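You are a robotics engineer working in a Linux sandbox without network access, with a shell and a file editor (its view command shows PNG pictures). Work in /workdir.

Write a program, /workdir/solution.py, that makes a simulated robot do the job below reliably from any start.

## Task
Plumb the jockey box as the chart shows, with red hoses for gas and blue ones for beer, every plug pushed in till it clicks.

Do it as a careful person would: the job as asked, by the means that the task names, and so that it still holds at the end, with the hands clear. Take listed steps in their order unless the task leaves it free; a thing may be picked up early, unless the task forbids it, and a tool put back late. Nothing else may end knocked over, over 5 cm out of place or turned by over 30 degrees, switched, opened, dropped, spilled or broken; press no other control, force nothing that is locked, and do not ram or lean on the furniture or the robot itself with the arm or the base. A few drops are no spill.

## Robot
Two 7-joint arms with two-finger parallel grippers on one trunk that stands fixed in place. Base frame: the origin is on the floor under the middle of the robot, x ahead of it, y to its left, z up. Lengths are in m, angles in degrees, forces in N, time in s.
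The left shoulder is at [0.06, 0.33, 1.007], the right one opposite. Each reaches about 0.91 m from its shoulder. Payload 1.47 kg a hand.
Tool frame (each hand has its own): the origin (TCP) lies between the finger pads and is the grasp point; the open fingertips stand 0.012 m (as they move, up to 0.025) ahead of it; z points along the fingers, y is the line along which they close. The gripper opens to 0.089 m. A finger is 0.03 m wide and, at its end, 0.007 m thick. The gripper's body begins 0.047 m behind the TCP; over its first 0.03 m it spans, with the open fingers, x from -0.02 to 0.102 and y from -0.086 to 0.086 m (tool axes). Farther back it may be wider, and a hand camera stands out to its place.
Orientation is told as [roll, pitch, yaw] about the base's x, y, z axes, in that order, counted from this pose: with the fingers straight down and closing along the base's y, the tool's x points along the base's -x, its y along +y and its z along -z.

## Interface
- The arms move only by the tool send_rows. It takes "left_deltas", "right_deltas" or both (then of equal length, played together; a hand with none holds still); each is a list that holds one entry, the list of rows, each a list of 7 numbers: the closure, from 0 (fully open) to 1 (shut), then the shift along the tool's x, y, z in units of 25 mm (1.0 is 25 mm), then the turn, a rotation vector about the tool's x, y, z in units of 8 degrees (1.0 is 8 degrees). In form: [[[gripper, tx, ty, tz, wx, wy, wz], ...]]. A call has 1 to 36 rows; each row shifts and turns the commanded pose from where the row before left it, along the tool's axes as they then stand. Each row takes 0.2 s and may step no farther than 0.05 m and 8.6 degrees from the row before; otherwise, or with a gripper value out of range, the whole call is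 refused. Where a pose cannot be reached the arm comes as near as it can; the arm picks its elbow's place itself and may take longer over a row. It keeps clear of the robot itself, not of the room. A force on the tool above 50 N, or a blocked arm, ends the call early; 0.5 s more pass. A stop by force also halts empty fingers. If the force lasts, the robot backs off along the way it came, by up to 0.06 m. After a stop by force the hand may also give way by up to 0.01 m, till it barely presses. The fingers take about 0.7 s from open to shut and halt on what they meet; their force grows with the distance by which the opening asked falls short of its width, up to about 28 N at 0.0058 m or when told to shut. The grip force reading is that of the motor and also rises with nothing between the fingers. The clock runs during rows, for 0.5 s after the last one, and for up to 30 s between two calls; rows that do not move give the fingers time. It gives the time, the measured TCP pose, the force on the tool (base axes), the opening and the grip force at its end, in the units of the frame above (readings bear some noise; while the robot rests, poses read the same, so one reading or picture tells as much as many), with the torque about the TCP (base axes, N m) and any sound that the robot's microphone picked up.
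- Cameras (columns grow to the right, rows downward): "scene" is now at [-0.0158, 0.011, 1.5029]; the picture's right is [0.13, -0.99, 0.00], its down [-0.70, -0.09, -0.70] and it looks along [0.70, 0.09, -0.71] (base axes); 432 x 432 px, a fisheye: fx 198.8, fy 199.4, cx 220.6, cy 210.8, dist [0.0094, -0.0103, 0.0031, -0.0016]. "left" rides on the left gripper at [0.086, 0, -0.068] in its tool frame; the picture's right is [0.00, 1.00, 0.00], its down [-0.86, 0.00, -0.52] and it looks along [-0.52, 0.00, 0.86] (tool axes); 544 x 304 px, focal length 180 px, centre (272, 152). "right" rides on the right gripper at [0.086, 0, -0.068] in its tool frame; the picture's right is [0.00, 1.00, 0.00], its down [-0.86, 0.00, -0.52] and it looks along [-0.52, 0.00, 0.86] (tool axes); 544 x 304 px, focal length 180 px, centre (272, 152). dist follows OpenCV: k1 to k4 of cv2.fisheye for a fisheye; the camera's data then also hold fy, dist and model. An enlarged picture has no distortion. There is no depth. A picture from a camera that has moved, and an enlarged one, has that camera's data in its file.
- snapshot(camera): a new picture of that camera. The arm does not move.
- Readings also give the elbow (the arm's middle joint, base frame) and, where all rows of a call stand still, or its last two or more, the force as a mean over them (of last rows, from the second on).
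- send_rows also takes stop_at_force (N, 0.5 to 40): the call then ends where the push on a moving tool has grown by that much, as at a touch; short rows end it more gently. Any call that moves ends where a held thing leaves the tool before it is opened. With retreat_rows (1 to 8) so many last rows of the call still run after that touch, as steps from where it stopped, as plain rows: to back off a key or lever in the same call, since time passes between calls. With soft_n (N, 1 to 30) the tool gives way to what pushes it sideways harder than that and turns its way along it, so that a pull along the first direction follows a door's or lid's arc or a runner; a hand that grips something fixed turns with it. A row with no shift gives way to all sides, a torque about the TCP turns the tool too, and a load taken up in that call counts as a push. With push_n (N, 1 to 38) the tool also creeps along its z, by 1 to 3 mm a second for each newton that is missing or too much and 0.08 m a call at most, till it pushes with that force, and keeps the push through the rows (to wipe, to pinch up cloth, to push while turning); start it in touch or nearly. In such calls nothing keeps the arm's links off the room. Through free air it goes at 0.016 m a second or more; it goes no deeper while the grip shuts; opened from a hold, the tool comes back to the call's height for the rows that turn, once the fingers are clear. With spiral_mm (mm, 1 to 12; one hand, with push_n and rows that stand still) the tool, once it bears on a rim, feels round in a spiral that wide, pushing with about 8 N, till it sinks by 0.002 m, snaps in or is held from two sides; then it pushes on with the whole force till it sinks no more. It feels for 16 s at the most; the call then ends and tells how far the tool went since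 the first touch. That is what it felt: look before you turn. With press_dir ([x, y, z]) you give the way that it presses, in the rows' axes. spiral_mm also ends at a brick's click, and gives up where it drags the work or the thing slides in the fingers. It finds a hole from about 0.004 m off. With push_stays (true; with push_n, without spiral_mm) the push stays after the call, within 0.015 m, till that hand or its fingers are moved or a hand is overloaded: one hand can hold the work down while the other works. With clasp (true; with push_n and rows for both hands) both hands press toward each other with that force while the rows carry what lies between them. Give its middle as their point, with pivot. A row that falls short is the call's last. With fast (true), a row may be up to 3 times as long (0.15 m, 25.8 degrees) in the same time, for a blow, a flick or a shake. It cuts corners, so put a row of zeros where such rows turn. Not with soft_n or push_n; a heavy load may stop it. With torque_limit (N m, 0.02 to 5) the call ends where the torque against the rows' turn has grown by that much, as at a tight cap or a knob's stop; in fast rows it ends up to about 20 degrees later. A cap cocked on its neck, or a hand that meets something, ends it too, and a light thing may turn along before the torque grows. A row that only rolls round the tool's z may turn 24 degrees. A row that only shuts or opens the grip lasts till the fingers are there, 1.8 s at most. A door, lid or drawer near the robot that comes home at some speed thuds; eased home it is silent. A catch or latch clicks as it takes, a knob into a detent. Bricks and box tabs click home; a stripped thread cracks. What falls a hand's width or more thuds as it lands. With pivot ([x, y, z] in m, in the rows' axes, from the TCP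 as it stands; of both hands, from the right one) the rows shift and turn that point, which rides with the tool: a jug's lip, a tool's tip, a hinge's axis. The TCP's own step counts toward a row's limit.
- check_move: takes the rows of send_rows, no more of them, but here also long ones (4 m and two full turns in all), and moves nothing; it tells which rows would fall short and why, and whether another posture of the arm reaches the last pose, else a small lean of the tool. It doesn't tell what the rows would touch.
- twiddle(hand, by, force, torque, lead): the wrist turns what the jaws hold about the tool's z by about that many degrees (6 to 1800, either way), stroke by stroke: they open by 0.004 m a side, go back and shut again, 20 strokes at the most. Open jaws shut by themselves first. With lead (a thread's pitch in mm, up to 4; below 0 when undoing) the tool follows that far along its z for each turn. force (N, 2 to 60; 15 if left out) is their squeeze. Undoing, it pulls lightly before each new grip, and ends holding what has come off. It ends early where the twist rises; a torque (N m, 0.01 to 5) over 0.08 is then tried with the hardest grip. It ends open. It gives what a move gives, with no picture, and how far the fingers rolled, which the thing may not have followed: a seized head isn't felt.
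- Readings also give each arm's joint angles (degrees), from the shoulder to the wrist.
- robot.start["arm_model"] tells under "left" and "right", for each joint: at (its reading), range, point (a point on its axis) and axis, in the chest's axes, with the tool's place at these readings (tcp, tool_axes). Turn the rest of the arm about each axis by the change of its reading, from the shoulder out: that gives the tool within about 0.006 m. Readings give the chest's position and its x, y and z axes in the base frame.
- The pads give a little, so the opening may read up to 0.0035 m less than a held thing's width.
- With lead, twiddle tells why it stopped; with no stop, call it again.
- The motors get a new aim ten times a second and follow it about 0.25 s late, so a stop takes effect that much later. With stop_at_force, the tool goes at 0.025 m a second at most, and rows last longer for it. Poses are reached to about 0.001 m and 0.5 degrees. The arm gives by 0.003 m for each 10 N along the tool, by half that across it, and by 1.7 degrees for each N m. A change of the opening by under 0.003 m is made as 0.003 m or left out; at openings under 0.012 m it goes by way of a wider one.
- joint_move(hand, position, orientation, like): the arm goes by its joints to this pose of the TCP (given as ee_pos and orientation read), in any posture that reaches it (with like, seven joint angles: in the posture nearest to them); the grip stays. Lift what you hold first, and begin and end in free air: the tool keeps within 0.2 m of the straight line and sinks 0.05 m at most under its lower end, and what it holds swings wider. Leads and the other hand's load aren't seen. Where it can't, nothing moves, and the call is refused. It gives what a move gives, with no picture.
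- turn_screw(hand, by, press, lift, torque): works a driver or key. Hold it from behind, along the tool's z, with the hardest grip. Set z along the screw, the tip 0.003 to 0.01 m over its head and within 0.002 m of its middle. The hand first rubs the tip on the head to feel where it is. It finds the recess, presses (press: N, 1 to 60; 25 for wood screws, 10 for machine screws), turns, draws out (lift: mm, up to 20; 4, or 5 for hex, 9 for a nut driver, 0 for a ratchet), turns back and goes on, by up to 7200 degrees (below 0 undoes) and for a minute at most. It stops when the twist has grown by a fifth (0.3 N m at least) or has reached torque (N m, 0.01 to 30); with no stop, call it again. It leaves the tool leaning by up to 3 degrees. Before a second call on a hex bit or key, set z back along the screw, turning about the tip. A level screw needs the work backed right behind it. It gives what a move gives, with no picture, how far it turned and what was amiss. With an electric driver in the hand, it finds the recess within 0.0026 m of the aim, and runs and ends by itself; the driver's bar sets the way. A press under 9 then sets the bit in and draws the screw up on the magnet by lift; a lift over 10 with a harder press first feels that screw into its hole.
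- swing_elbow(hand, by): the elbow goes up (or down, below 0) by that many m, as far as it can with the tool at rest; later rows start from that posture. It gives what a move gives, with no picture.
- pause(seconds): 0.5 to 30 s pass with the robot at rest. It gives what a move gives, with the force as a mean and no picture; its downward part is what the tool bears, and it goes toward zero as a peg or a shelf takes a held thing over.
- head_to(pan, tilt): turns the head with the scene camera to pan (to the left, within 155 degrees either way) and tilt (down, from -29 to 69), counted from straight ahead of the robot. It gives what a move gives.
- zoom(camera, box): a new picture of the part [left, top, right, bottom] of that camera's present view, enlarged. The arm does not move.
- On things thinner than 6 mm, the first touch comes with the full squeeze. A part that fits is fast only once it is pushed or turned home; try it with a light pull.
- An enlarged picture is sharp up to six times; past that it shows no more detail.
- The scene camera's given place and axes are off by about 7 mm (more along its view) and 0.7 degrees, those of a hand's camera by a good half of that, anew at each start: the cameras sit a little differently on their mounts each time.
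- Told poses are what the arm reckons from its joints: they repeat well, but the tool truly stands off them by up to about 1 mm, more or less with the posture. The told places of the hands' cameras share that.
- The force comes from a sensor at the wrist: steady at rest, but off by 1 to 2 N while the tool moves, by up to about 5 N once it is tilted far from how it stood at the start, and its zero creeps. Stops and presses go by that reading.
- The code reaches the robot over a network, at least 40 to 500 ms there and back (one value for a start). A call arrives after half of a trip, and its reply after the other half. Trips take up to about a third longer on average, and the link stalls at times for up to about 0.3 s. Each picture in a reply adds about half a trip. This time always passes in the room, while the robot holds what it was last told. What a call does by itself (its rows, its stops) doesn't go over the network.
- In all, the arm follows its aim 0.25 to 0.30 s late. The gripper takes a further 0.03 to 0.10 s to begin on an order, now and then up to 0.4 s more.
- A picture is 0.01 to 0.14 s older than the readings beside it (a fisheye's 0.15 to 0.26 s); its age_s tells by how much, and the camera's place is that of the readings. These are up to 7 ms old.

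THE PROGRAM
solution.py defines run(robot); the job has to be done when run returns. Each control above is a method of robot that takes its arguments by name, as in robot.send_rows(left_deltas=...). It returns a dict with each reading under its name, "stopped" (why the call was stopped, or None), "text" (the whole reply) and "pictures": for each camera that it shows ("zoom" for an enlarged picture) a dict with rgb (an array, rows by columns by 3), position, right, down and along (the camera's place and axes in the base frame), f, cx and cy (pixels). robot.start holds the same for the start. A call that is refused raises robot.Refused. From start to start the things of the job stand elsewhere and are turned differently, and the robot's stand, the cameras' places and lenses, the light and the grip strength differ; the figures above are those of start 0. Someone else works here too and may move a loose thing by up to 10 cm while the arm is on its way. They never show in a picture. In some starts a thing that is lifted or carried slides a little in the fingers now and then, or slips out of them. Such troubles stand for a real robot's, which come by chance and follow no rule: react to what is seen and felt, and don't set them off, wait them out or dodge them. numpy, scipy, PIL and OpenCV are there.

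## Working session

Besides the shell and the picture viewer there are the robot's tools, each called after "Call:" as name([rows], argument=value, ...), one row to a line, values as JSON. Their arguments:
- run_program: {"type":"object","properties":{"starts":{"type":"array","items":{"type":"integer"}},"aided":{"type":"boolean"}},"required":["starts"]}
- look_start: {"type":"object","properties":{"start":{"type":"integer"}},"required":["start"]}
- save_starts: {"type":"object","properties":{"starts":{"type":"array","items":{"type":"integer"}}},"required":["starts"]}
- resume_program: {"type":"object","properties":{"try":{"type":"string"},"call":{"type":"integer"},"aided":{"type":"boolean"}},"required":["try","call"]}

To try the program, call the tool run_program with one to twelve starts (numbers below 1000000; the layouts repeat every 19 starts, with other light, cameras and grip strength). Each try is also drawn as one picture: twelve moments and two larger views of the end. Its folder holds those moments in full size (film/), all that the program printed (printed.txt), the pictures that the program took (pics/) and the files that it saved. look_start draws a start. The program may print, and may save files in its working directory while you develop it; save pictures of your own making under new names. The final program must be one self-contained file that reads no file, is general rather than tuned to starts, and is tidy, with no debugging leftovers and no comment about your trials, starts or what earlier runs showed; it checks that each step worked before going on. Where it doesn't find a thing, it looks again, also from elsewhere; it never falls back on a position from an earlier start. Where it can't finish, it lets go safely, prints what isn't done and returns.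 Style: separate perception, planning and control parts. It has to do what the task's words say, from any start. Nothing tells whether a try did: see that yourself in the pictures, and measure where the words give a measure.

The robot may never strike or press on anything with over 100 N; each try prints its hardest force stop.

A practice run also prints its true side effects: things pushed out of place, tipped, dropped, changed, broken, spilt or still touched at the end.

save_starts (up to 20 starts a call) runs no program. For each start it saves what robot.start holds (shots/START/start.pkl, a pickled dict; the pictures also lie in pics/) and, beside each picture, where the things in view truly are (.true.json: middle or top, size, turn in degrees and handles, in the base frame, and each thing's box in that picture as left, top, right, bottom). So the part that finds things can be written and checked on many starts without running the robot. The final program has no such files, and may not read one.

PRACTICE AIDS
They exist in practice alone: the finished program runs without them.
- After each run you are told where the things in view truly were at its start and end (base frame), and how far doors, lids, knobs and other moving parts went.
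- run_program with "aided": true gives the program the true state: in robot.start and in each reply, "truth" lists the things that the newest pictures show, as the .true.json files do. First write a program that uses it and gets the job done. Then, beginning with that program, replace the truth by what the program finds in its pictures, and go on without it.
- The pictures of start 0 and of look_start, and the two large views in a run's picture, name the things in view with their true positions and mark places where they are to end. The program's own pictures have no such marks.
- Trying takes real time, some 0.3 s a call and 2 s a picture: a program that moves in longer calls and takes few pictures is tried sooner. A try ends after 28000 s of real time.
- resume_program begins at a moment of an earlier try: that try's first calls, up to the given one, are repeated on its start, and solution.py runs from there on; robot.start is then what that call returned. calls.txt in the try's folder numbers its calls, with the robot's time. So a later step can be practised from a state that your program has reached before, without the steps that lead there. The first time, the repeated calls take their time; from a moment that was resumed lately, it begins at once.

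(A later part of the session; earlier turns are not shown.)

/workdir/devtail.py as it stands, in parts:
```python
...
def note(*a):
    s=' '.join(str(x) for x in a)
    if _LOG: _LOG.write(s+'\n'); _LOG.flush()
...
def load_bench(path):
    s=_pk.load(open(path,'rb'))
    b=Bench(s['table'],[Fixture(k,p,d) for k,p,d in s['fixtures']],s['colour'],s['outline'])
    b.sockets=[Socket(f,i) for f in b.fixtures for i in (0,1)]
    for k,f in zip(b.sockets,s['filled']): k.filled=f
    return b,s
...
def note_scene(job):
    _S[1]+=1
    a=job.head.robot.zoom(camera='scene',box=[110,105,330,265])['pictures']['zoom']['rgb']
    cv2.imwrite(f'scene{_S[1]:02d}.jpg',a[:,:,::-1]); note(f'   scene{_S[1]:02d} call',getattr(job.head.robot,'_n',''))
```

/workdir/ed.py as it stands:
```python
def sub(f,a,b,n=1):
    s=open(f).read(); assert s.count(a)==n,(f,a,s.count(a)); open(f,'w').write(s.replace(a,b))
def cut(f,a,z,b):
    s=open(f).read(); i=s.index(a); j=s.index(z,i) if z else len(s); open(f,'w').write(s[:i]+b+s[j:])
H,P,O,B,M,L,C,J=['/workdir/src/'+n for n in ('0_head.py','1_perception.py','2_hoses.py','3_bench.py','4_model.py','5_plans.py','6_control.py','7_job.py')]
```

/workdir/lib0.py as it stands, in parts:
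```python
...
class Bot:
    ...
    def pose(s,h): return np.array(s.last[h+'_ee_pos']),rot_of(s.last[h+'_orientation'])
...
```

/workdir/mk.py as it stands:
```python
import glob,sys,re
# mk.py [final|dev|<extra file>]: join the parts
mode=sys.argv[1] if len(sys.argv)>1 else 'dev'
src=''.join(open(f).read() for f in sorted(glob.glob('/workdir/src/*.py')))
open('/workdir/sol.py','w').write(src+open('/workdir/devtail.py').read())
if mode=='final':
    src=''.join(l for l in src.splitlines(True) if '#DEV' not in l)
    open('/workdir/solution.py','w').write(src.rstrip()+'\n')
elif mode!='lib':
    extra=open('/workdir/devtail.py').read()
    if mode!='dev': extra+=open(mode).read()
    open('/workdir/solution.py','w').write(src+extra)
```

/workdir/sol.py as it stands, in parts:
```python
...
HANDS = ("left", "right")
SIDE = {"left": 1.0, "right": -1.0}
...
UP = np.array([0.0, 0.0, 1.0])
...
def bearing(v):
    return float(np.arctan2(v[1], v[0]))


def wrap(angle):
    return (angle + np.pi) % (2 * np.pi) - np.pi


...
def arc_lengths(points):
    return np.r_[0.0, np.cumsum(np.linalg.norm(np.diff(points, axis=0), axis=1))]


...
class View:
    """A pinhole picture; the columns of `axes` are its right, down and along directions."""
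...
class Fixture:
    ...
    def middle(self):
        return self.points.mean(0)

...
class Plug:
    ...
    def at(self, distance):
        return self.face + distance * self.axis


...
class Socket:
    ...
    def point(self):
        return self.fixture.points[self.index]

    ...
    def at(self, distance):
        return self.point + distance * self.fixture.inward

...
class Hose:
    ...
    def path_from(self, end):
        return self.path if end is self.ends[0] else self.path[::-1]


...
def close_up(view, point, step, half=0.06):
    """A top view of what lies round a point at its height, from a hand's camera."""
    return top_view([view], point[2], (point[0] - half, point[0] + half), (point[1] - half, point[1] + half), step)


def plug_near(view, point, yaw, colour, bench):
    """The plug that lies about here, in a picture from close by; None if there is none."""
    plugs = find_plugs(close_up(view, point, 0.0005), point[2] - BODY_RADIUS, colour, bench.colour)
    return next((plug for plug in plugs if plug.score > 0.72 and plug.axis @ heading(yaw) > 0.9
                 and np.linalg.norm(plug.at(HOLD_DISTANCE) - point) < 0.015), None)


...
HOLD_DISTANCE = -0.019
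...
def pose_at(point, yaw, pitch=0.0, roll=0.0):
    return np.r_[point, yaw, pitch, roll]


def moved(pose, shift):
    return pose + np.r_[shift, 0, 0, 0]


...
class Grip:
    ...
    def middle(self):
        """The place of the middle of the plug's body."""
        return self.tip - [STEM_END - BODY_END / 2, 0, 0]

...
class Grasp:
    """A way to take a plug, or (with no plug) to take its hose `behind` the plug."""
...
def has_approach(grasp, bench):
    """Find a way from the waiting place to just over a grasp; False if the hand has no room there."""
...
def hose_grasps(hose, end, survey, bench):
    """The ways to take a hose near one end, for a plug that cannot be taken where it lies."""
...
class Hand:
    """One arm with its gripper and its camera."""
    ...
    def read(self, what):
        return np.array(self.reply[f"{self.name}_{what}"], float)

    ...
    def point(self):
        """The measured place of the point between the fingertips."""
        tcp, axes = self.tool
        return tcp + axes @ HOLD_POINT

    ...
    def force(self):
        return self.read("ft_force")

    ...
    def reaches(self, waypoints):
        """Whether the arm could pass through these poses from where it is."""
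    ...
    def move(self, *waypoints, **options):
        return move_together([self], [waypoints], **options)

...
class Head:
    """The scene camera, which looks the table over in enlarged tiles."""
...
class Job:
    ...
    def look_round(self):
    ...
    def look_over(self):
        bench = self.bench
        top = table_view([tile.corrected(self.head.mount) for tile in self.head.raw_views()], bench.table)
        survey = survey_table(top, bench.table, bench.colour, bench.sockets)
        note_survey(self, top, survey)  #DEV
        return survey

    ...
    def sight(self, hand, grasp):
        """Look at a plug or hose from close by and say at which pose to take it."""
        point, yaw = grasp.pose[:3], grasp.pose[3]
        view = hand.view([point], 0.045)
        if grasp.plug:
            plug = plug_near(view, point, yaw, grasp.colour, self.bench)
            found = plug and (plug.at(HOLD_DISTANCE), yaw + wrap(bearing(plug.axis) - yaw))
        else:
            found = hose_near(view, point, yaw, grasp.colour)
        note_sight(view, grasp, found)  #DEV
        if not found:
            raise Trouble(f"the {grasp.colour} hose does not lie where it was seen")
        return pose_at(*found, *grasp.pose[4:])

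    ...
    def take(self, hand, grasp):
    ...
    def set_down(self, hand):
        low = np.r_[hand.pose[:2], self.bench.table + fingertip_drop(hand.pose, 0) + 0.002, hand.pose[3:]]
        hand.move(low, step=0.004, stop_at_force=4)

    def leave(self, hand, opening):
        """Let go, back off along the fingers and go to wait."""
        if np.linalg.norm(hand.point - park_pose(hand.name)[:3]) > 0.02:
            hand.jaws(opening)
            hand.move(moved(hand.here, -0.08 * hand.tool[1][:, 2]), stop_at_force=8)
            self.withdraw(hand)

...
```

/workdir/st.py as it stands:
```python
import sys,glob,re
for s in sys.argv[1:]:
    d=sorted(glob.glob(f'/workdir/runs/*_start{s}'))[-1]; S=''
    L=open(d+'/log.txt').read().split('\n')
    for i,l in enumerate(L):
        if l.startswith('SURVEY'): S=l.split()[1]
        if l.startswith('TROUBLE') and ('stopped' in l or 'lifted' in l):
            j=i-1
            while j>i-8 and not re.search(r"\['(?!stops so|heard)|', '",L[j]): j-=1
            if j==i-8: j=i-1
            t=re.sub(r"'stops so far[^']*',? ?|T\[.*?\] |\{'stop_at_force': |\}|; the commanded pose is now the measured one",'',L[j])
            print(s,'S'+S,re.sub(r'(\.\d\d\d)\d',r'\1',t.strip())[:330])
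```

View /workdir/v/sv.png

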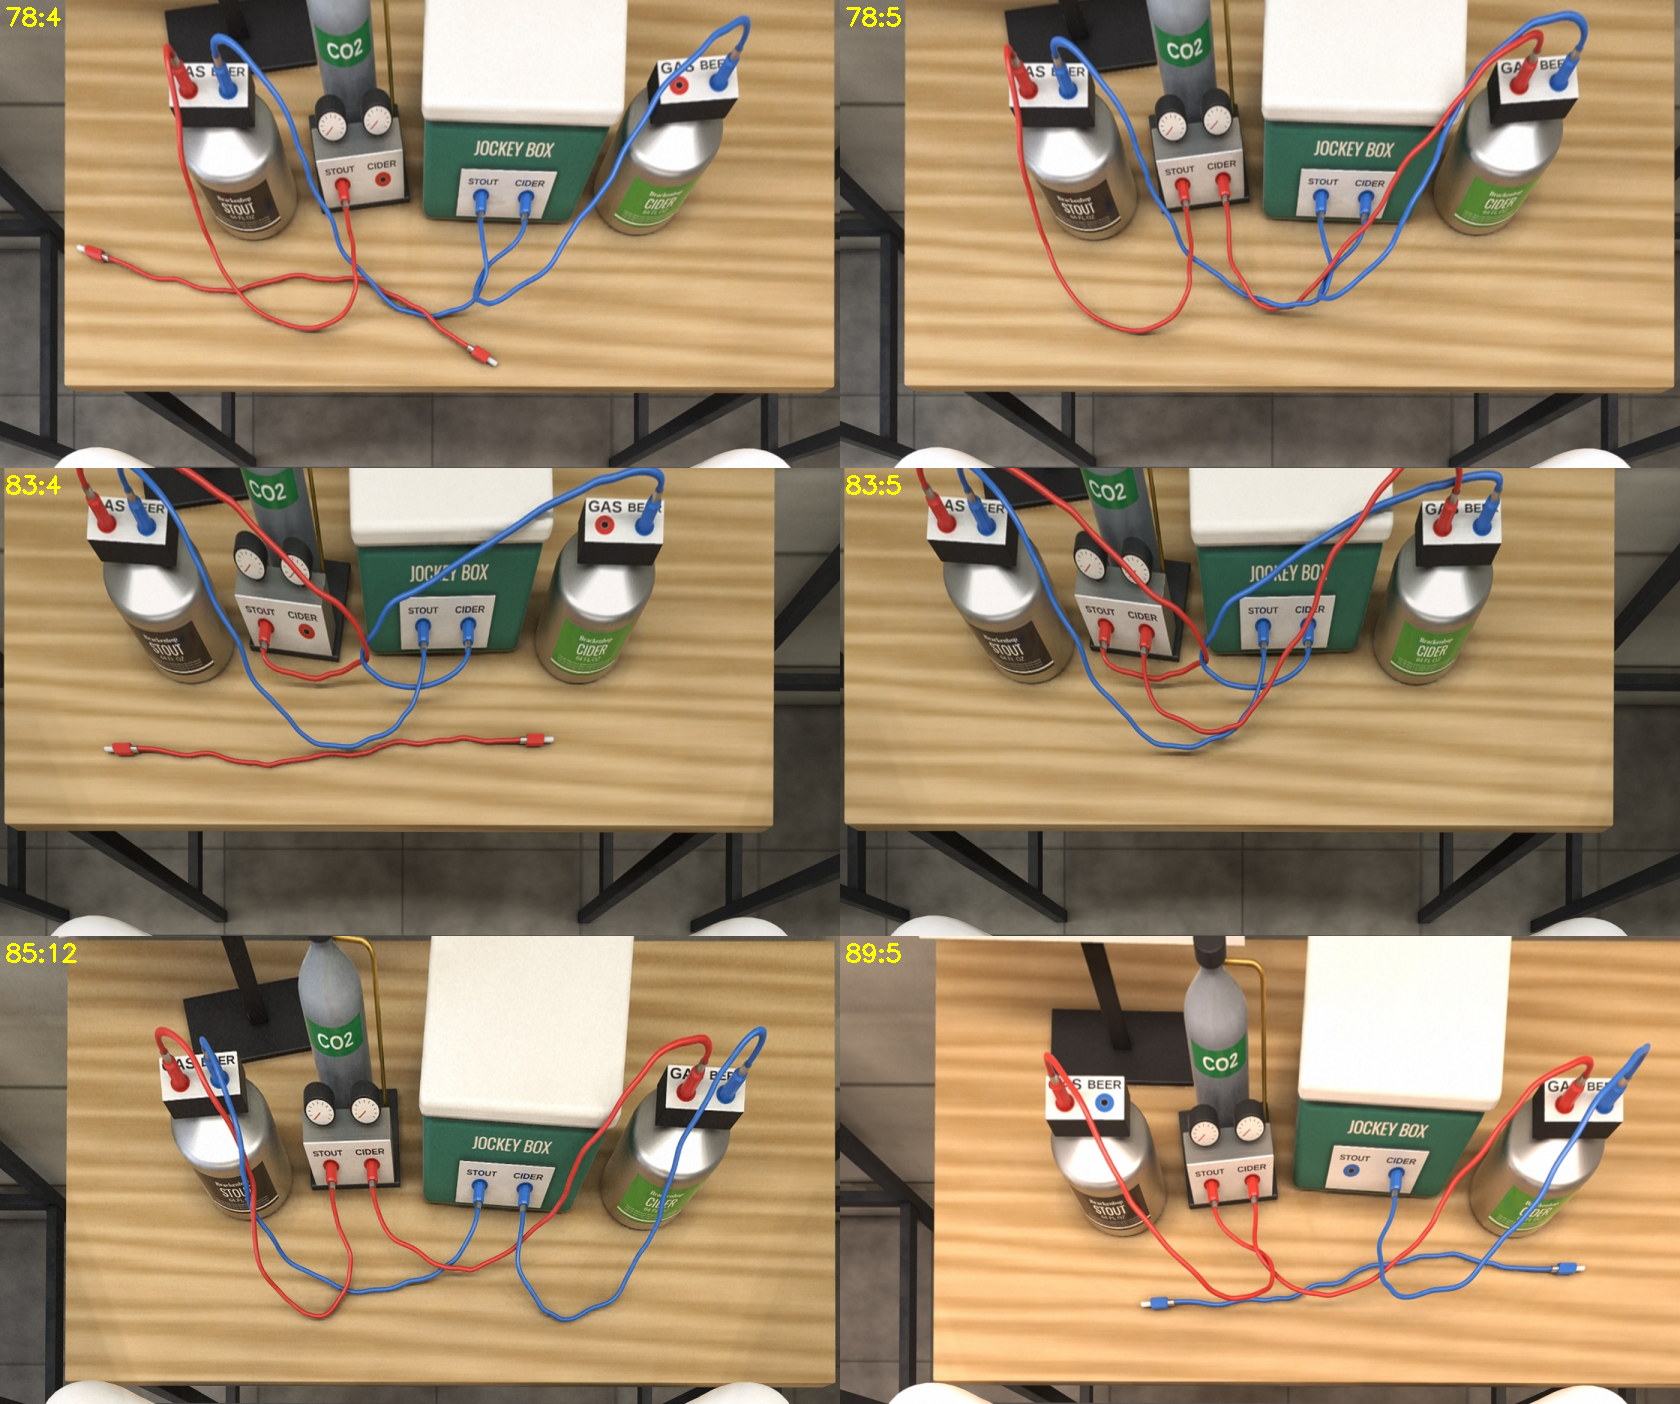

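```bash
cd /workdir && cat > x1.py <<'E'

def pinned(sv,b):
    best=None
    for h in sv.hoses:
        for f in b.fixtures:
            if f.kind=='keg':
                d=np.linalg.norm(h.path[:,:2]-f.middle[:2],axis=1)
                if best is None or d.min()<best[0]: best=(d.min(),h,f,d.argmin())
    return best
def run(robot):
    job=Job(robot); job.look_round(); sv=job.look_over(); b=job.bench
    d,h,keg,i=pinned(sv,b); note('PINNED',round(d,3),h.colour,keg.middle.round(3),h.path[i].round(3))
    name=HANDS[int(keg.middle[1]<0)]; hand=job.hands[name]
    end=min(h.ends,key=lambda e:np.linalg.norm(e.face[:2]-keg.middle[:2]))
    path=h.path_from(end); run_=arc_lengths(path)
    gs=[g for g in hose_grasps(h,end,sv,b) if g.hand==name]
    gs=[g for g in sorted(gs,key=lambda g:g.cost) if has_approach(g,b)]
    note('grasps',[(g.pose[:4].round(2).tolist(),g.opening) for g in gs[:5]])
    other=h.other(end)
    gs2=[g for g in hose_grasps(h,other,sv,b) if has_approach(g,b)]
    note('grasps other',[(g.hand,g.pose[:4].round(2).tolist(),g.opening) for g in gs2[-5:]])
    note('plugs',[(p.face.round(3),round(np.degrees(bearing(p.axis)))) for p in (end,other)])
E
python mk.py x1.py
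```

```text
(no output)
```

Call:
run_program(starts=[96,107,109])

```text
start 96: the program ran to its end; ended at 65 s after 66 calls; force stops 0; side effects: none; picture: runs/024_start96/film.png
truly, at the start (base frame, m): blue hose middle [0.447, -0.043, 0.744]; blue hose plug middle [0.499, 0.298, 0.748], turned -174.0 degrees; blue hose plug middle [0.393, -0.384, 0.748], turned -172.0 degrees; red hose middle [0.457, 0.243, 0.744]; red hose plug middle [0.532, 0.582, 0.748], turned 152.0 degrees; red hose plug middle [0.392, -0.098, 0.748], turned 167.0 degrees; blue hose middle [0.365, 0.047, 0.744]; blue hose plug middle [0.419, 0.388, 0.748], turned 169.0 degrees; blue hose plug middle [0.308, -0.294, 0.748], turned 167.0 degrees; red hose middle [0.473, 0.157, 0.746]; red hose plug middle [0.447, 0.497, 0.748], turned -35.0 degrees; red hose plug middle [0.471, -0.182, 0.748], turned 174.0 degrees; twin gas regulator middle [0.63, 0.25, 0.873], turned -94.0 degrees; small cider keg middle [0.576, -0.23, 0.823], turned -88.0 degrees
truly, at the end (base frame, m): blue hose middle [0.447, -0.043, 0.744]; blue hose plug middle [0.499, 0.298, 0.748], turned -174.0 degrees; blue hose plug middle [0.393, -0.384, 0.748], turned -172.0 degrees; red hose middle [0.457, 0.243, 0.744]; red hose plug middle [0.532, 0.582, 0.748], turned 152.0 degrees; red hose plug middle [0.392, -0.098, 0.748], turned 167.0 degrees; blue hose middle [0.365, 0.047, 0.744]; blue hose plug middle [0.419, 0.388, 0.748], turned 169.0 degrees; blue hose plug middle [0.308, -0.294, 0.748], turned 167.0 degrees; red hose middle [0.473, 0.157, 0.746]; red hose plug middle [0.447, 0.497, 0.748], turned -35.0 degrees; red hose plug middle [0.471, -0.182, 0.748], turned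 174.0 degrees

start 107: the program ran to its end; ended at 79 s after 66 calls; force stops 0; side effects: none; picture: runs/024_start107/film.png
truly, at the start (base frame, m): blue hose middle [0.417, 0.048, 0.746]; blue hose plug middle [0.437, 0.394, 0.748], turned -124.0 degrees; blue hose plug middle [0.392, -0.297, 0.748], turned -172.0 degrees; red hose middle [0.423, 0.016, 0.744]; red hose plug middle [0.38, 0.357, 0.748], turned -163.0 degrees; red hose plug middle [0.464, -0.325, 0.748], turned -167.0 degrees; blue hose middle [0.502, 0.105, 0.744]; blue hose plug middle [0.503, 0.451, 0.748], turned 178.0 degrees; blue hose plug middle [0.5, -0.24, 0.748], turned 175.0 degrees; red hose middle [0.617, 0.197, 0.744]; red hose plug middle [0.657, 0.534, 0.748], turned 93.0 degrees; red hose plug middle [0.589, -0.143, 0.748], turned 173.0 degrees
truly, at the end (base frame, m): blue hose middle [0.417, 0.048, 0.746]; blue hose plug middle [0.437, 0.394, 0.748], turned -124.0 degrees; blue hose plug middle [0.392, -0.297, 0.748], turned -172.0 degrees; red hose middle [0.423, 0.016, 0.744]; red hose plug middle [0.38, 0.357, 0.748], turned -163.0 degrees; red hose plug middle [0.464, -0.325, 0.748], turned -167.0 degrees; blue hose middle [0.502, 0.105, 0.744]; blue hose plug middle [0.503, 0.451, 0.748], turned 178.0 degrees; blue hose plug middle [0.5, -0.24, 0.748], turned 175.0 degrees; red hose middle [0.617, 0.197, 0.744]; red hose plug middle [0.657, 0.534, 0.748], turned 93.0 degrees; red hose plug middle [0.589, -0.143, 0.748], turned 173.0 degrees

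start 109: the program ran to its end; ended at 77 s after 66 calls; force stops 0; side effects: none; picture: runs/024_start109/film.png
truly, at the start (base frame, m): blue hose middle [0.334, -0.092, 0.744]; blue hose plug middle [0.314, 0.254, 0.748], turned -179.0 degrees; blue hose plug middle [0.35, -0.437, 0.748], turned 179.0 degrees; red hose middle [0.371, 0.06, 0.744]; red hose plug middle [0.369, 0.405, 0.748], turned 178.0 degrees; red hose plug middle [0.373, -0.286, 0.748], turned 178.0 degrees; blue hose middle [0.531, -0.109, 0.744]; blue hose plug middle [0.494, 0.235, 0.748], turned 177.0 degrees; blue hose plug middle [0.565, -0.452, 0.748], turned 9.0 degrees; red hose middle [0.469, 0.061, 0.744]; red hose plug middle [0.485, 0.406, 0.748], turned 175.0 degrees; red hose plug middle [0.454, -0.284, 0.748], turned 175.0 degrees; twin gas regulator middle [0.614, 0.211, 0.873], turned -89.0 degrees; small stout keg middle [0.591, 0.382, 0.823], turned -85.0 degrees; small cider keg middle [0.577, -0.266, 0.829], turned -92.0 degrees
truly, at the end (base frame, m): blue hose middle [0.334, -0.092, 0.744]; blue hose plug middle [0.314, 0.254, 0.748], turned -179.0 degrees; blue hose plug middle [0.35, -0.437, 0.748], turned 179.0 degrees; red hose middle [0.371, 0.06, 0.744]; red hose plug middle [0.369, 0.405, 0.748], turned 178.0 degrees; red hose plug middle [0.373, -0.286, 0.748], turned 178.0 degrees; blue hose middle [0.531, -0.109, 0.744]; blue hose plug middle [0.494, 0.235, 0.748], turned 177.0 degrees; blue hose plug middle [0.565, -0.452, 0.748], turned 9.0 degrees; red hose middle [0.469, 0.061, 0.744]; red hose plug middle [0.485, 0.406, 0.748], turned 175.0 degrees; red hose plug middle [0.454, -0.284, 0.748], turned 175.0 degrees
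```

```bash
cd /workdir; for s in 96 107 109; do grep -v '^   t' runs/024_start$s/log.txt | grep -E 'keg |SURVEY|PINNED|grasps|plugs' | cut -c1-330; done
```

```text
   keg ('stout', 'stout') [[557.4, 451.4, 909.5], [562.5, 399.5, 908.8]] 52.2
   keg ('cider', 'cider') [[575.6, -203.6, 907.1], [577.2, -255.3, 907.3]] 51.7
SURVEY 1 call 67 {'red': 30.7, 'blue': 254.7} ['r P(0.39,-0.11,-92,0.99)-P(0.53,0.59,81,0.98) 0.647 b1.0', 'r P(0.47,-0.19,-98,0.99)-P(0.44,0.51,92,0.99) 0.647 b0.0', 'b P(0.31,-0.30,-99,0.99)-P(0.42,0.40,81,0.99) 0.648 b0.0', 'b P(0.39,-0.39,-100,0.99)-P(0.50,0.31,87,0.98) 0.648 b1.0']
PINNED 0.068 red [0.56  0.425 0.909] [0.493 0.44  0.745]
grasps [([0.47, 0.33, 0.74, 1.58], 0.026), ([0.47, 0.31, 0.74, 1.54], 0.026), ([0.47, 0.3, 0.74, 1.49], 0.026), ([0.47, 0.28, 0.74, 1.49], 0.026), ([0.47, 0.27, 0.74, 1.51], 0.018)]
grasps other [('left', [0.44, 0.17, 0.74, 4.65], 0.026), ('right', [0.44, 0.17, 0.74, -1.63], 0.026), ('left', [0.45, 0.19, 0.74, 4.53], 0.026), ('right', [0.45, 0.19, 0.74, -1.76], 0.026), ('left', [0.47, 0.27, 0.74, 4.65], 0.018)]
plugs [(array([0.532, 0.592, 0.749]), 81), (array([ 0.391, -0.108,  0.749]), -92)]
   keg ('stout', 'stout') [[660.1, 407.6, 911.1], [664.1, 355.9, 910.3]] 51.8
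   keg ('cider', 'cider') [[662.5, -246.6, 906.7], [661.3, -298.6, 906.7]] 52.0
SURVEY 1 call 67 {'red': 242.7, 'blue': 258.2} ['r P(0.58,-0.15,-96,0.99)-P(0.66,0.54,75,0.97) 0.645 b0.0', 'r P(0.38,0.37,97,0.99)-P(0.46,-0.33,-83,0.99) 0.647 b1.0', 'b P(0.50,-0.25,-90,0.99)-P(0.50,0.46,90,0.97) 0.647 b0.0', 'b P(0.39,-0.31,-84,0.99)-P(0.43,0.40,95,0.98) 0.647 b0.0']
PINNED 0.052 red [0.662 0.382 0.911] [0.612 0.395 0.745]
grasps []
grasps other []
plugs [(array([0.658, 0.543, 0.75 ]), 75), (array([ 0.585, -0.153,  0.75 ]), -96)]
   keg ('stout', 'stout') [[589.6, 407.8, 907.3], [594.0, 356.2, 907.3]] 51.7
   keg ('cider', 'cider') [[585.8, -239.0, 911.7], [584.1, -291.0, 911.9]] 52.0
SURVEY 1 call 67 {'red': 257.6, 'blue': 240.9} ['r P(0.37,-0.29,-90,1.00)-P(0.37,0.42,91,0.99) 0.646 b0.0', 'r P(0.49,0.42,88,0.99)-P(0.45,-0.29,-93,0.99) 0.647 b0.0', 'b P(0.35,-0.44,-87,0.99)-P(0.31,0.26,93,0.99) 0.647 b0.0', 'b P(0.49,0.25,97,0.99)-P(0.57,-0.46,-84,0.98) 0.645 b0.0']
PINNED 0.027 blue [ 0.585 -0.265  0.912] [ 0.558 -0.266  0.745]
grasps []
grasps other []
plugs [(array([ 0.566, -0.461,  0.749]), -84), (array([0.493, 0.246, 0.749]), 97)]
```

```bash
cd /workdir && python - <<'E'
from ed import *
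sub(J,'''            plug = plug_near(view, point, yaw, grasp.colour, self.bench)
            found = plug and (plug.at(HOLD_DISTANCE), yaw + wrap(bearing(plug.axis) - yaw))''',
'''            plug = plug_near(view, point, bearing(grasp.plug.axis), grasp.colour, self.bench)
            found = plug and (plug.at(HOLD_DISTANCE), yaw + wrap(bearing(plug.axis) - bearing(grasp.plug.axis)))''')
open('devtail.py','a').write('''def resume_job(robot,d,k):
    job=Job.__new__(Job); job.hands={n:Hand(robot,n) for n in HANDS}
    job.head=Head(robot); job.misses=[]
    job.bench,s=load_bench(f'/workdir/runs/{d}/state{k:02d}.pkl')
    job.head.mount=s['mounts']['scene']
    for n,h in job.hands.items(): h.mount=s['mounts'][n]
    return job
''')
E
cat > x1.py <<'E'

def pinned(sv,b):
    best=None
    for h in sv.hoses:
        for f in b.fixtures:
            if f.kind=='keg':
                d=np.linalg.norm(h.path[:,:2]-f.middle[:2],axis=1)
                if best is None or d.min()<best[0]: best=(d.min(),h,f,d.argmin())
    return best
def run(robot):
    job=Job(robot); job.look_round(); sv=job.look_over(); b=job.bench
    d,h,keg,i=pinned(sv,b); note('PINNED',round(d,3),h.colour,keg.middle.round(3),h.path[i].round(3))
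    name=HANDS[int(keg.middle[1]<0)]; hand=job.hands[name]
    end=min(h.ends,key=lambda e:np.linalg.norm(e.face[:2]-keg.middle[:2]))
    g=Grasp(name,h.colour,pose_at(end.at(HOLD_DISTANCE),bearing(end.axis)+SIDE[name]*np.pi,-0.1),0.032,end)
    note('approach',has_approach(g,b),hand.reaches(g.approach+[g.pose]))
    job.take(hand,g); note('TAKEN call',robot._n)
    hand.move(moved(hand.pose,0.012*UP))
    for k in range(14):
        hand.move(moved(hand.pose,[-0.015,0,0]),step=0.004,stop_at_force=25)
        note('PULL',hand.point.round(3),hand.force.round(1),hand.read('width'),hand.reply['stopped'])
        if k%4==3: note_scene(job)
    job.set_down(hand); job.leave(hand,0.032); job.look_over()
E
python mk.py x1.py
```

```text
(no output)
```

Call:
run_program(starts=[96,107,109])

```text
start 96: the program ran to its end; ended at 138 s after 115 calls; force stops 0; side effects: none; picture: runs/025_start96/film.png
truly, at the start (base frame, m): blue hose middle [0.447, -0.043, 0.744]; blue hose plug middle [0.499, 0.298, 0.748], turned -174.0 degrees; blue hose plug middle [0.393, -0.384, 0.748], turned -172.0 degrees; red hose middle [0.457, 0.243, 0.744]; red hose plug middle [0.532, 0.582, 0.748], turned 152.0 degrees; red hose plug middle [0.392, -0.098, 0.748], turned 167.0 degrees; blue hose middle [0.365, 0.047, 0.744]; blue hose plug middle [0.419, 0.388, 0.748], turned 169.0 degrees; blue hose plug middle [0.308, -0.294, 0.748], turned 167.0 degrees; red hose middle [0.473, 0.157, 0.746]; red hose plug middle [0.447, 0.497, 0.748], turned -35.0 degrees; red hose plug middle [0.471, -0.182, 0.748], turned 174.0 degrees; twin gas regulator middle [0.63, 0.25, 0.873], turned -94.0 degrees; small cider keg middle [0.576, -0.23, 0.823], turned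 -88.0 degrees
truly, at the end (base frame, m): blue hose middle [0.447, -0.043, 0.744]; blue hose plug middle [0.499, 0.298, 0.748], turned 176.0 degrees; blue hose plug middle [0.393, -0.384, 0.748], turned -178.0 degrees; red hose middle [0.43, 0.285, 0.744]; red hose plug middle [0.316, 0.587, 0.748], turned -39.0 degrees; red hose plug middle [0.399, -0.049, 0.748], turned 143.0 degrees; blue hose middle [0.365, 0.047, 0.744]; blue hose plug middle [0.419, 0.388, 0.748], turned -39.0 degrees; blue hose plug middle [0.308, -0.294, 0.748], turned 167.0 degrees; red hose middle [0.474, 0.159, 0.746]; red hose plug middle [0.384, 0.485, 0.748], turned -153.0 degrees; red hose plug middle [0.471, -0.182, 0.748], turned 25.0 degrees

start 107: the program ran to its end; ended at 162 s after 115 calls; force stops 0; side effects: none; picture: runs/025_start107/film.png
truly, at the start (base frame, m): blue hose middle [0.417, 0.048, 0.746]; blue hose plug middle [0.437, 0.394, 0.748], turned -124.0 degrees; blue hose plug middle [0.392, -0.297, 0.748], turned -172.0 degrees; red hose middle [0.423, 0.016, 0.744]; red hose plug middle [0.38, 0.357, 0.748], turned -163.0 degrees; red hose plug middle [0.464, -0.325, 0.748], turned -167.0 degrees; blue hose middle [0.502, 0.105, 0.744]; blue hose plug middle [0.503, 0.451, 0.748], turned 178.0 degrees; blue hose plug middle [0.5, -0.24, 0.748], turned 175.0 degrees; red hose middle [0.617, 0.197, 0.744]; red hose plug middle [0.657, 0.534, 0.748], turned 93.0 degrees; red hose plug middle [0.589, -0.143, 0.748], turned 173.0 degrees
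truly, at the end (base frame, m): blue hose middle [0.417, 0.048, 0.746]; blue hose plug middle [0.437, 0.394, 0.748], turned -124.0 degrees; blue hose plug middle [0.392, -0.297, 0.748], turned -172.0 degrees; red hose middle [0.423, 0.016, 0.744]; red hose plug middle [0.38, 0.357, 0.748], turned -163.0 degrees; red hose plug middle [0.464, -0.325, 0.748], turned -167.0 degrees; blue hose middle [0.501, 0.106, 0.744]; blue hose plug middle [0.488, 0.453, 0.748], turned -103.0 degrees; blue hose plug middle [0.5, -0.239, 0.748], turned 168.0 degrees; red hose middle [0.555, 0.249, 0.746]; red hose plug middle [0.441, 0.541, 0.751], turned -97.0 degrees; red hose plug middle [0.595, -0.089, 0.748], turned 60.0 degrees

start 109: the program ran to its end; ended at 159 s after 115 calls; force stops 0; side effects: none; picture: runs/025_start109/film.png
truly, at the start (base frame, m): blue hose middle [0.334, -0.092, 0.744]; blue hose plug middle [0.314, 0.254, 0.748], turned -179.0 degrees; blue hose plug middle [0.35, -0.437, 0.748], turned 179.0 degrees; red hose middle [0.371, 0.06, 0.744]; red hose plug middle [0.369, 0.405, 0.748], turned 178.0 degrees; red hose plug middle [0.373, -0.286, 0.748], turned 178.0 degrees; blue hose middle [0.531, -0.109, 0.744]; blue hose plug middle [0.494, 0.235, 0.748], turned 177.0 degrees; blue hose plug middle [0.565, -0.452, 0.748], turned 9.0 degrees; red hose middle [0.469, 0.061, 0.744]; red hose plug middle [0.485, 0.406, 0.748], turned 175.0 degrees; red hose plug middle [0.454, -0.284, 0.748], turned 175.0 degrees; twin gas regulator middle [0.614, 0.211, 0.873], turned -89.0 degrees; small stout keg middle [0.591, 0.382, 0.823], turned -85.0 degrees; small cider keg middle [0.577, -0.266, 0.829], turned -92.0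 degrees
truly, at the end (base frame, m): blue hose middle [0.333, -0.092, 0.744]; blue hose plug middle [0.314, 0.254, 0.748], turned 170.0 degrees; blue hose plug middle [0.35, -0.437, 0.748], turned 7.0 degrees; red hose middle [0.371, 0.06, 0.744]; red hose plug middle [0.369, 0.405, 0.748], turned 178.0 degrees; red hose plug middle [0.373, -0.286, 0.748], turned 178.0 degrees; blue hose middle [0.495, -0.168, 0.744]; blue hose plug middle [0.501, 0.167, 0.748], turned 137.0 degrees; blue hose plug middle [0.365, -0.465, 0.748], turned 173.0 degrees; red hose middle [0.467, 0.061, 0.744]; red hose plug middle [0.485, 0.406, 0.748], turned 134.0 degrees; red hose plug middle [0.423, -0.278, 0.748], turned -43.0 degrees
```

```bash
cd /workdir; for s in 96 107 109; do echo $s; grep -E 'PULL' runs/025_start$s/log.txt | awk -F'[][]' '{printf "%s | ", $4}' | tr -s ' '; echo; done; python - <<'E'
import cv2,numpy as np
ims=[]
for d in ('96','107','109'):
  for k in (1,2):
    a=cv2.imread(f'runs/025_start{d}/top{k:02d}.png')[160:800,150:1550]
    a=cv2.resize(a,(700,320),interpolation=cv2.INTER_AREA); cv2.putText(a,f'{d}:{k}',(5,25),0,0.8,(0,255,255),2); ims.append(a)
cv2.imwrite('v/sv.png',np.vstack([np.hstack(ims[i:i+2]) for i in range(0,6,2)]))
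E
```

```text
96
-0.1 -2. -1.2 | 0.7 -0.5 -0.5 | 1.5 -2.7 -1.1 | 4. -6.8 -2.6 | 7. -11.2 -3.6 | 9.5 -11.8 -4. | 10.5 -10.5 -3.6 | 11.6 -10.3 -3.3 | 12.2 -9.1 -3.3 | 12.2 -8.8 -2.8 | 9.9 -6.9 -2.5 | 0. 0. -0.2 | 0.3 0.3 -0.1 | 0.5 -0.1 -0.1 | 
107
 1. -0.8 -1. | 1. -0.3 -0.3 | 1.7 -1.5 -0.6 | 3.4 -3.5 -1.2 | 6. -7.2 -2.4 | 9.8 -12.3 -3.8 | 10.4 -10.9 -3.8 | 12.2 -10.1 -3.2 | 12. -9.3 -3.1 | 12.9 -9. -2.9 | 13.7 -8.5 -2.5 | 13.8 -8.1 -2.4 | 13.9 -7.9 -2.2 | 13.8 -7. -1.6 | 
109
 1.4 3.9 -1.5 | 3.7 7.5 -2.2 | 6.8 12.4 -3.4 | 6.9 12.6 -3.6 | 8.2 12.1 -3.6 | 8.7 11.6 -3.9 | 9.3 10.9 -3.6 | 10.2 10.1 -3.8 | 10.6 9.1 -3.7 | 11.5 9. -3.8 | 11.7 8.6 -3.4 | 12.6 8. -3.3 | 13.5 7.2 -3.6 | 13.5 6.9 -2.2 | 
```

View /workdir/v/sv.png

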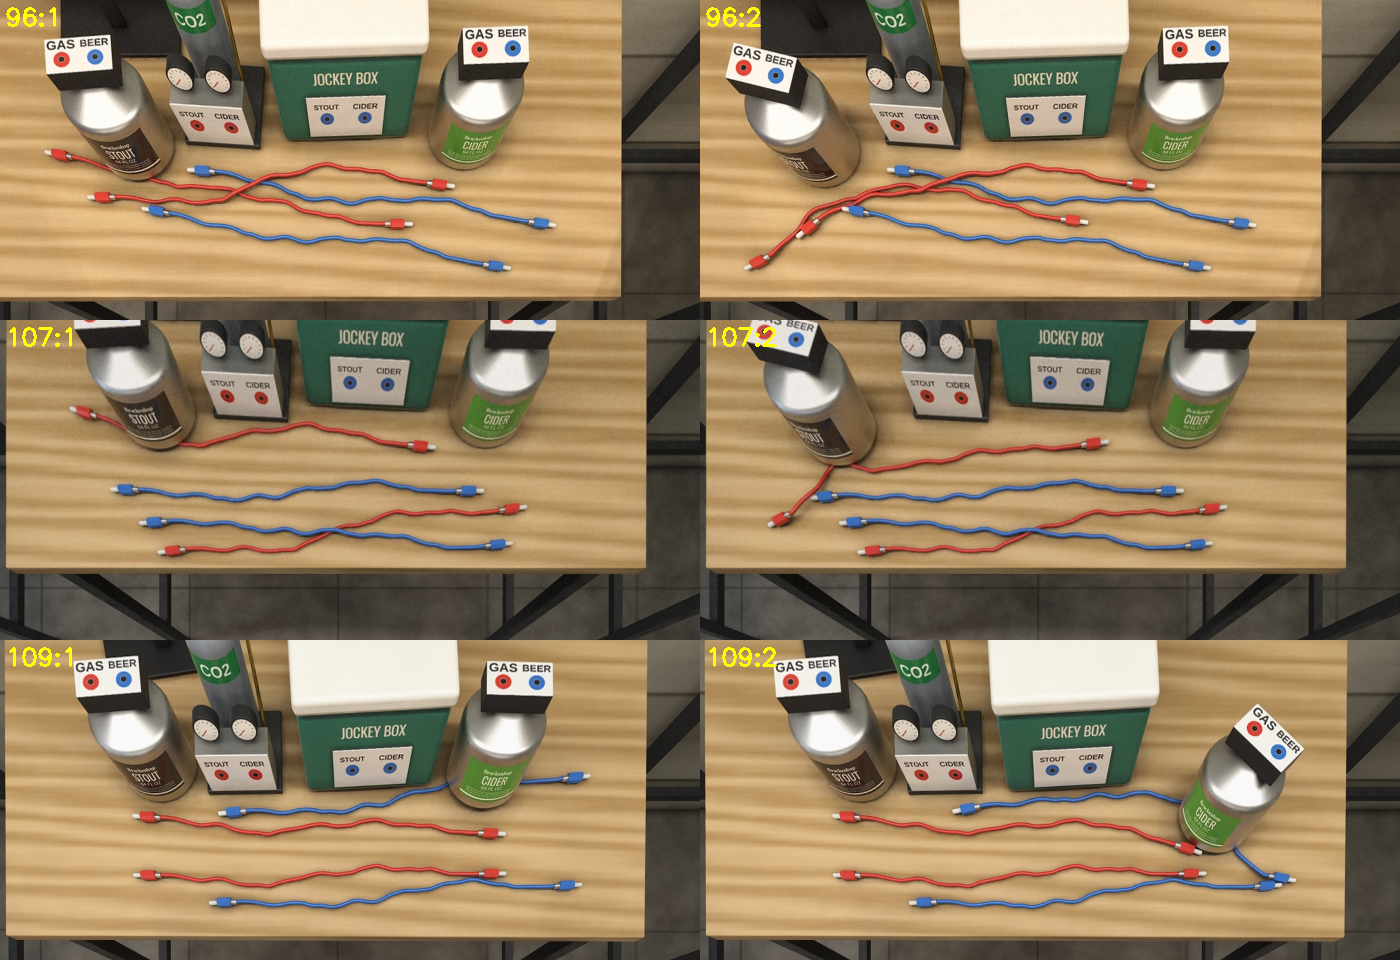

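```bash
cd /workdir && python mk.py lib && cat > t17.py <<'E'
from sol import *
import glob,json
def load(d,k):
    b,s=load_bench(f'{d}/state{k:02d}.pkl'); t=s['top']; t['rgb']=cv2.imread(f'{d}/top{k:02d}.png')[:,:,::-1].copy()
    return b,View(**t)
if __name__=='__main__':
    b,top=load('runs/025_start109',1)
    keg=[f for f in b.fixtures if f.kind=='keg'][0]
    v=close_up(top,keg.middle,0.0004,0.09); a=v.rgb[:,:,::-1].copy()
    for i in range(-8,9):
        cv2.line(a,(0,225+25*i),(12,225+25*i),(0,255,255),1); cv2.line(a,(225+25*i,0),(225+25*i,12),(0,255,255),1)
    ps=sorted(glob.glob('runs/025_start109/pics/*.png')+glob.glob('runs/025_start109/pics/*.jpg')); print(len(ps),[p[-16:] for p in ps[10:18]])
    ims=[cv2.resize(cv2.imread(p),(805,450)) for p in ps[15:16]]
    cv2.imwrite('v/a.png',np.hstack([a[:450,:450]]+ims))
E
python t17.py
```

```text
49 ['ics/013_zoom.png', 'ics/014_zoom.png', 'ics/015_zoom.png', 'ics/020_zoom.png', 'ics/023_zoom.png', 'ics/027_zoom.png', 'ics/030_zoom.png', 'ics/034_zoom.png']Traceback (most recent call last):
  File "/workdir/t17.py", line 14, in <module>
    cv2.imwrite('v/a.png',np.hstack([a[:450,:450]]+ims))
                          ~~~~~~~~~^^^^^^^^^^^^^^^^^^^^
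    return _nx.concatenate(arrs, 1, dtype=dtype, casting=casting)
           ~~~~~~~~~~~~~~~^^^^^^^^^^^^^^^^^^^^^^^^^^^^^^^^^^^^^^^
ValueError: all the input array dimensions except for the concatenation axis must match exactly, but along dimension 0, the array at index 0 has size 449 and the array at index 1 has size 450
```

View /workdir/v/a.png

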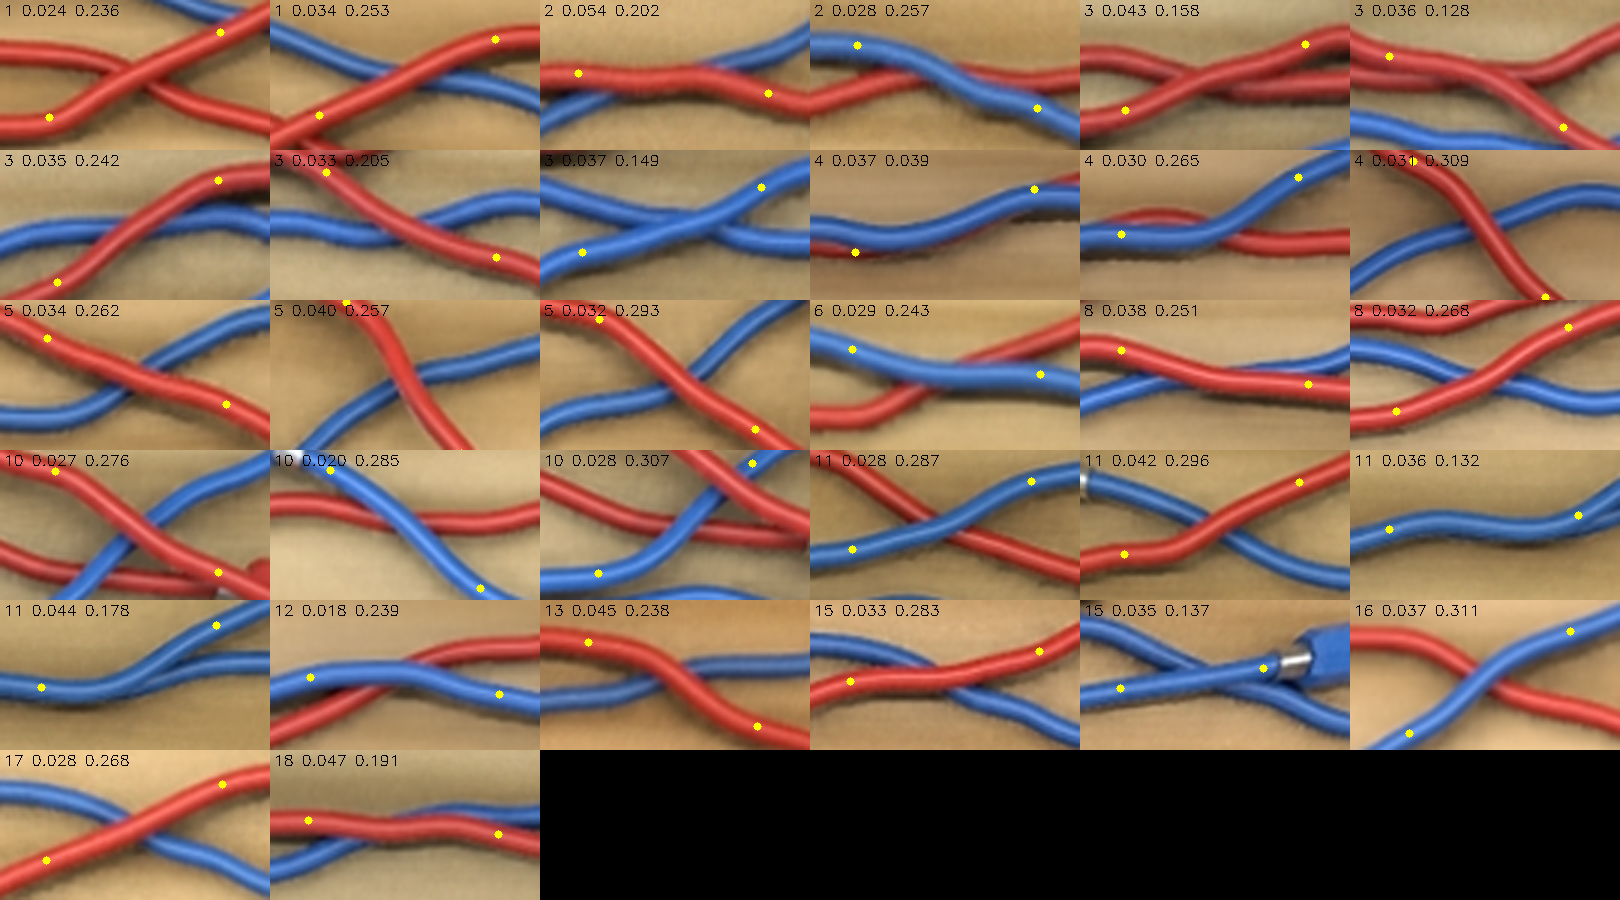

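```bash
cd /workdir && sed -i 's/a\[:450,:450\]/cv2.resize(a,(450,450))/; s/ps\[15:16\]/ps[13:14]/' t17.py && python t17.py
```

```text
49 ['ics/013_zoom.png', 'ics/014_zoom.png', 'ics/015_zoom.png', 'ics/020_zoom.png', 'ics/023_zoom.png', 'ics/027_zoom.png', 'ics/030_zoom.png', 'ics/034_zoom.png']
```

View /workdir/v/a.png

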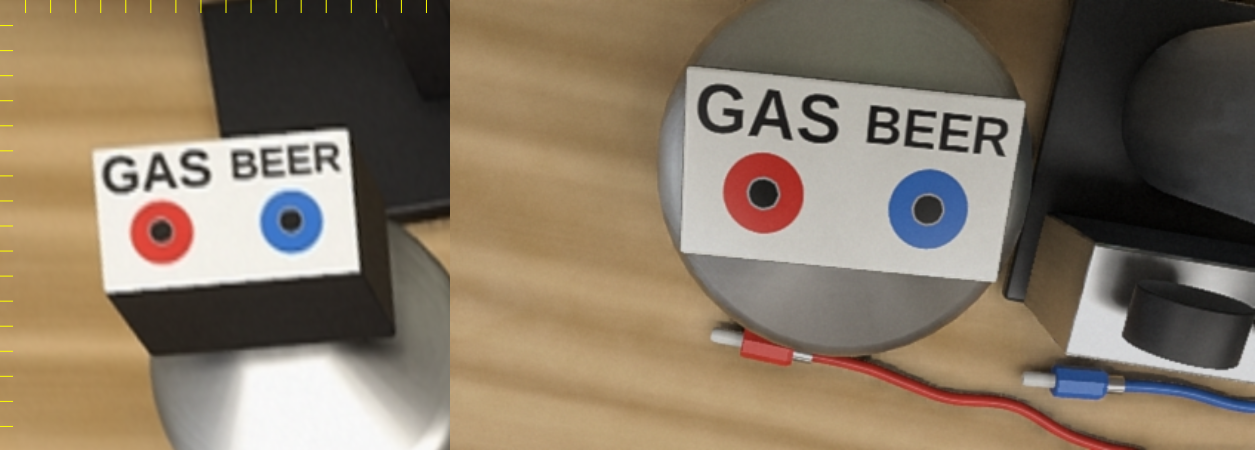

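```bash
cd /workdir && python st.py 93 85 | cut -c1-300; grep -B3 -m1 'could not be lifted' runs/023_start93/log.txt | cut -c1-420; python - <<'E'
import cv2,numpy as np
ims=[cv2.imread(f'runs/023_start{d}/scene{k:02d}.jpg') for d,k in ((93,10),(93,11))]
print(ims[0].shape)
ims=[cv2.resize(a,(840,int(840*a.shape[0]/a.shape[1])),interpolation=cv2.INTER_CUBIC) for a in ims]
cv2.imwrite('v/sc.png',np.hstack(ims))
E
```

```text
93 S3 t304.5 l [0.454, 0.242, 0.760] [-0.9, 0.0, 81.2] F[1.7, 0.1, 3.4] w0.025 q[29, 8, -16, 144, 5, 28, -90] 4 ["stopped in row 6 (left hand): the force on the tool changed by as much as was asked; the commanded pose now lies on the row's line, as far along as the tool got"]
93 S4 t338.9 l [0.454, 0.244, 0.761] [-0.5, -0.4, 81.3] F[1.4, 0.0, 2.3] w0.025 q[29, 8, -16, 143, 4, 29, -89] 4 ["stopped in row 6 (left hand): the force on the tool changed by as much as was asked; the commanded pose now lies on the row's line, as far along as the tool got"]
93 S6 t477.4 r [0.377, -0.242, 0.959] [0.2, -16.0, -90.1] F[0.2, -1.0, 0.7] w0.016 q[32, -23, -5, 137, -17, 74, -57] 8 ["stopped in row 10 (left hand): the force on the tool changed by as much as was asked; the commanded pose now lies on the row's line, as far along as the tool got"]
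93 S7 t580.1 r [0.378, -0.244, 0.96] [-0.2, -16.1, -89.9] F[-0.1, -1.2, 0.5] w0.016 q[32, -22, -5, 136, -17, 74, -57] 8 ["stopped in row 13 (left hand): the force on the tool changed by as much as was asked; the commanded pose now lies on the row's line, as far along as the tool got"]
93 S11 t912.0 l [0.342, 0.287, 0.751] [-0.3, -0.2, 63.9] F[0.4, 0.7, 2.3] w0.017 q[31, -10, -26, 166, -12, 23, -100] 4 ["stopped in row 7 (left hand): the force on the tool changed by as much as was asked; the commanded pose now lies on the row's line, as far along as the tool got"]
93 S13 t1007.6 r [0.352, -0.196, 0.751] [0.0, -0.1, -79.8] F[-0.1, -1.2, 1.3] w0.025 q[24, -3, 0, 159, 0, 24, -76] 4 ["stopped in row 7 (right hand): the force on the tool changed by as much as was asked; the commanded pose now lies on the row's line, as far along as the tool got"]
93 S14 t1042.5 r [0.372, -0.232, 0.755] [-0.3, -23.9, -76.6] F[0.1, -1.4, 3.3] w0.032 q[23, 3, 6, 151, -38, 40, -42] 4 ["stopped in row 7 (right hand): the force on the tool changed by as much as was asked; the commanded pose now lies on the row's line, as far along as the tool got"]
85 S2 t244.9 l [0.281, 0.185, 0.830] [0.0, -16.1, 86.8] F[0.5, 0.4, -0.2] w0.0 q[16, -24, 28, 158, -2, 53, -51] 8 ['stopped in row 3 (left hand): the held thing left the tool']
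85 S8 t695.0 l [0.430, 0.266, 0.777] [-4.6, -15.9, 51.8] F[0.6, 0.8, -0.3] w0.0 q[31, -3, -20, 156, -41, 20, -80] 8 ['stopped in row 2 (left hand): the held thing left the tool']
   t464.8 r [0.421, -0.3028, 0.7482] [-0.3, -16.4, -89.4] F[0.7, -0.7, 1.7] T[0.16, -0.04, -0.02] w0.0166 q[23, 7, -12, 147, -28, 32, -55]  
   t477.4 l [0.379, 0.2619, 0.9591] [0.0, -16.1, 89.2] F[0.8, 0.0, -1.3] T[0.07, 0.11, 0.04] w0.0166 q[37, -24, -12, 138, -20, 74, -58] {'stop_at_force': 8} ["stopped in row 10 (left hand): the force on the tool changed by as much as was asked; the commanded pose now lies on the row's line, as far along as the tool got"]
   t477.4 r [0.3778, -0.2425, 0.9598] [0.2, -16.0, -90.1] F[0.2, -1.0, 0.7] T[0.18, 0.03, -0.03] w0.0163 q[32, -23, -5, 137, -17, 74, -57] {'stop_at_force': 8} ["stopped in row 10 (left hand): the force on the tool changed by as much as was asked; the commanded pose now lies on the row's line, as far along as the tool got"]
TROUBLE the hose could not be lifted
(432, 432, 3)
```

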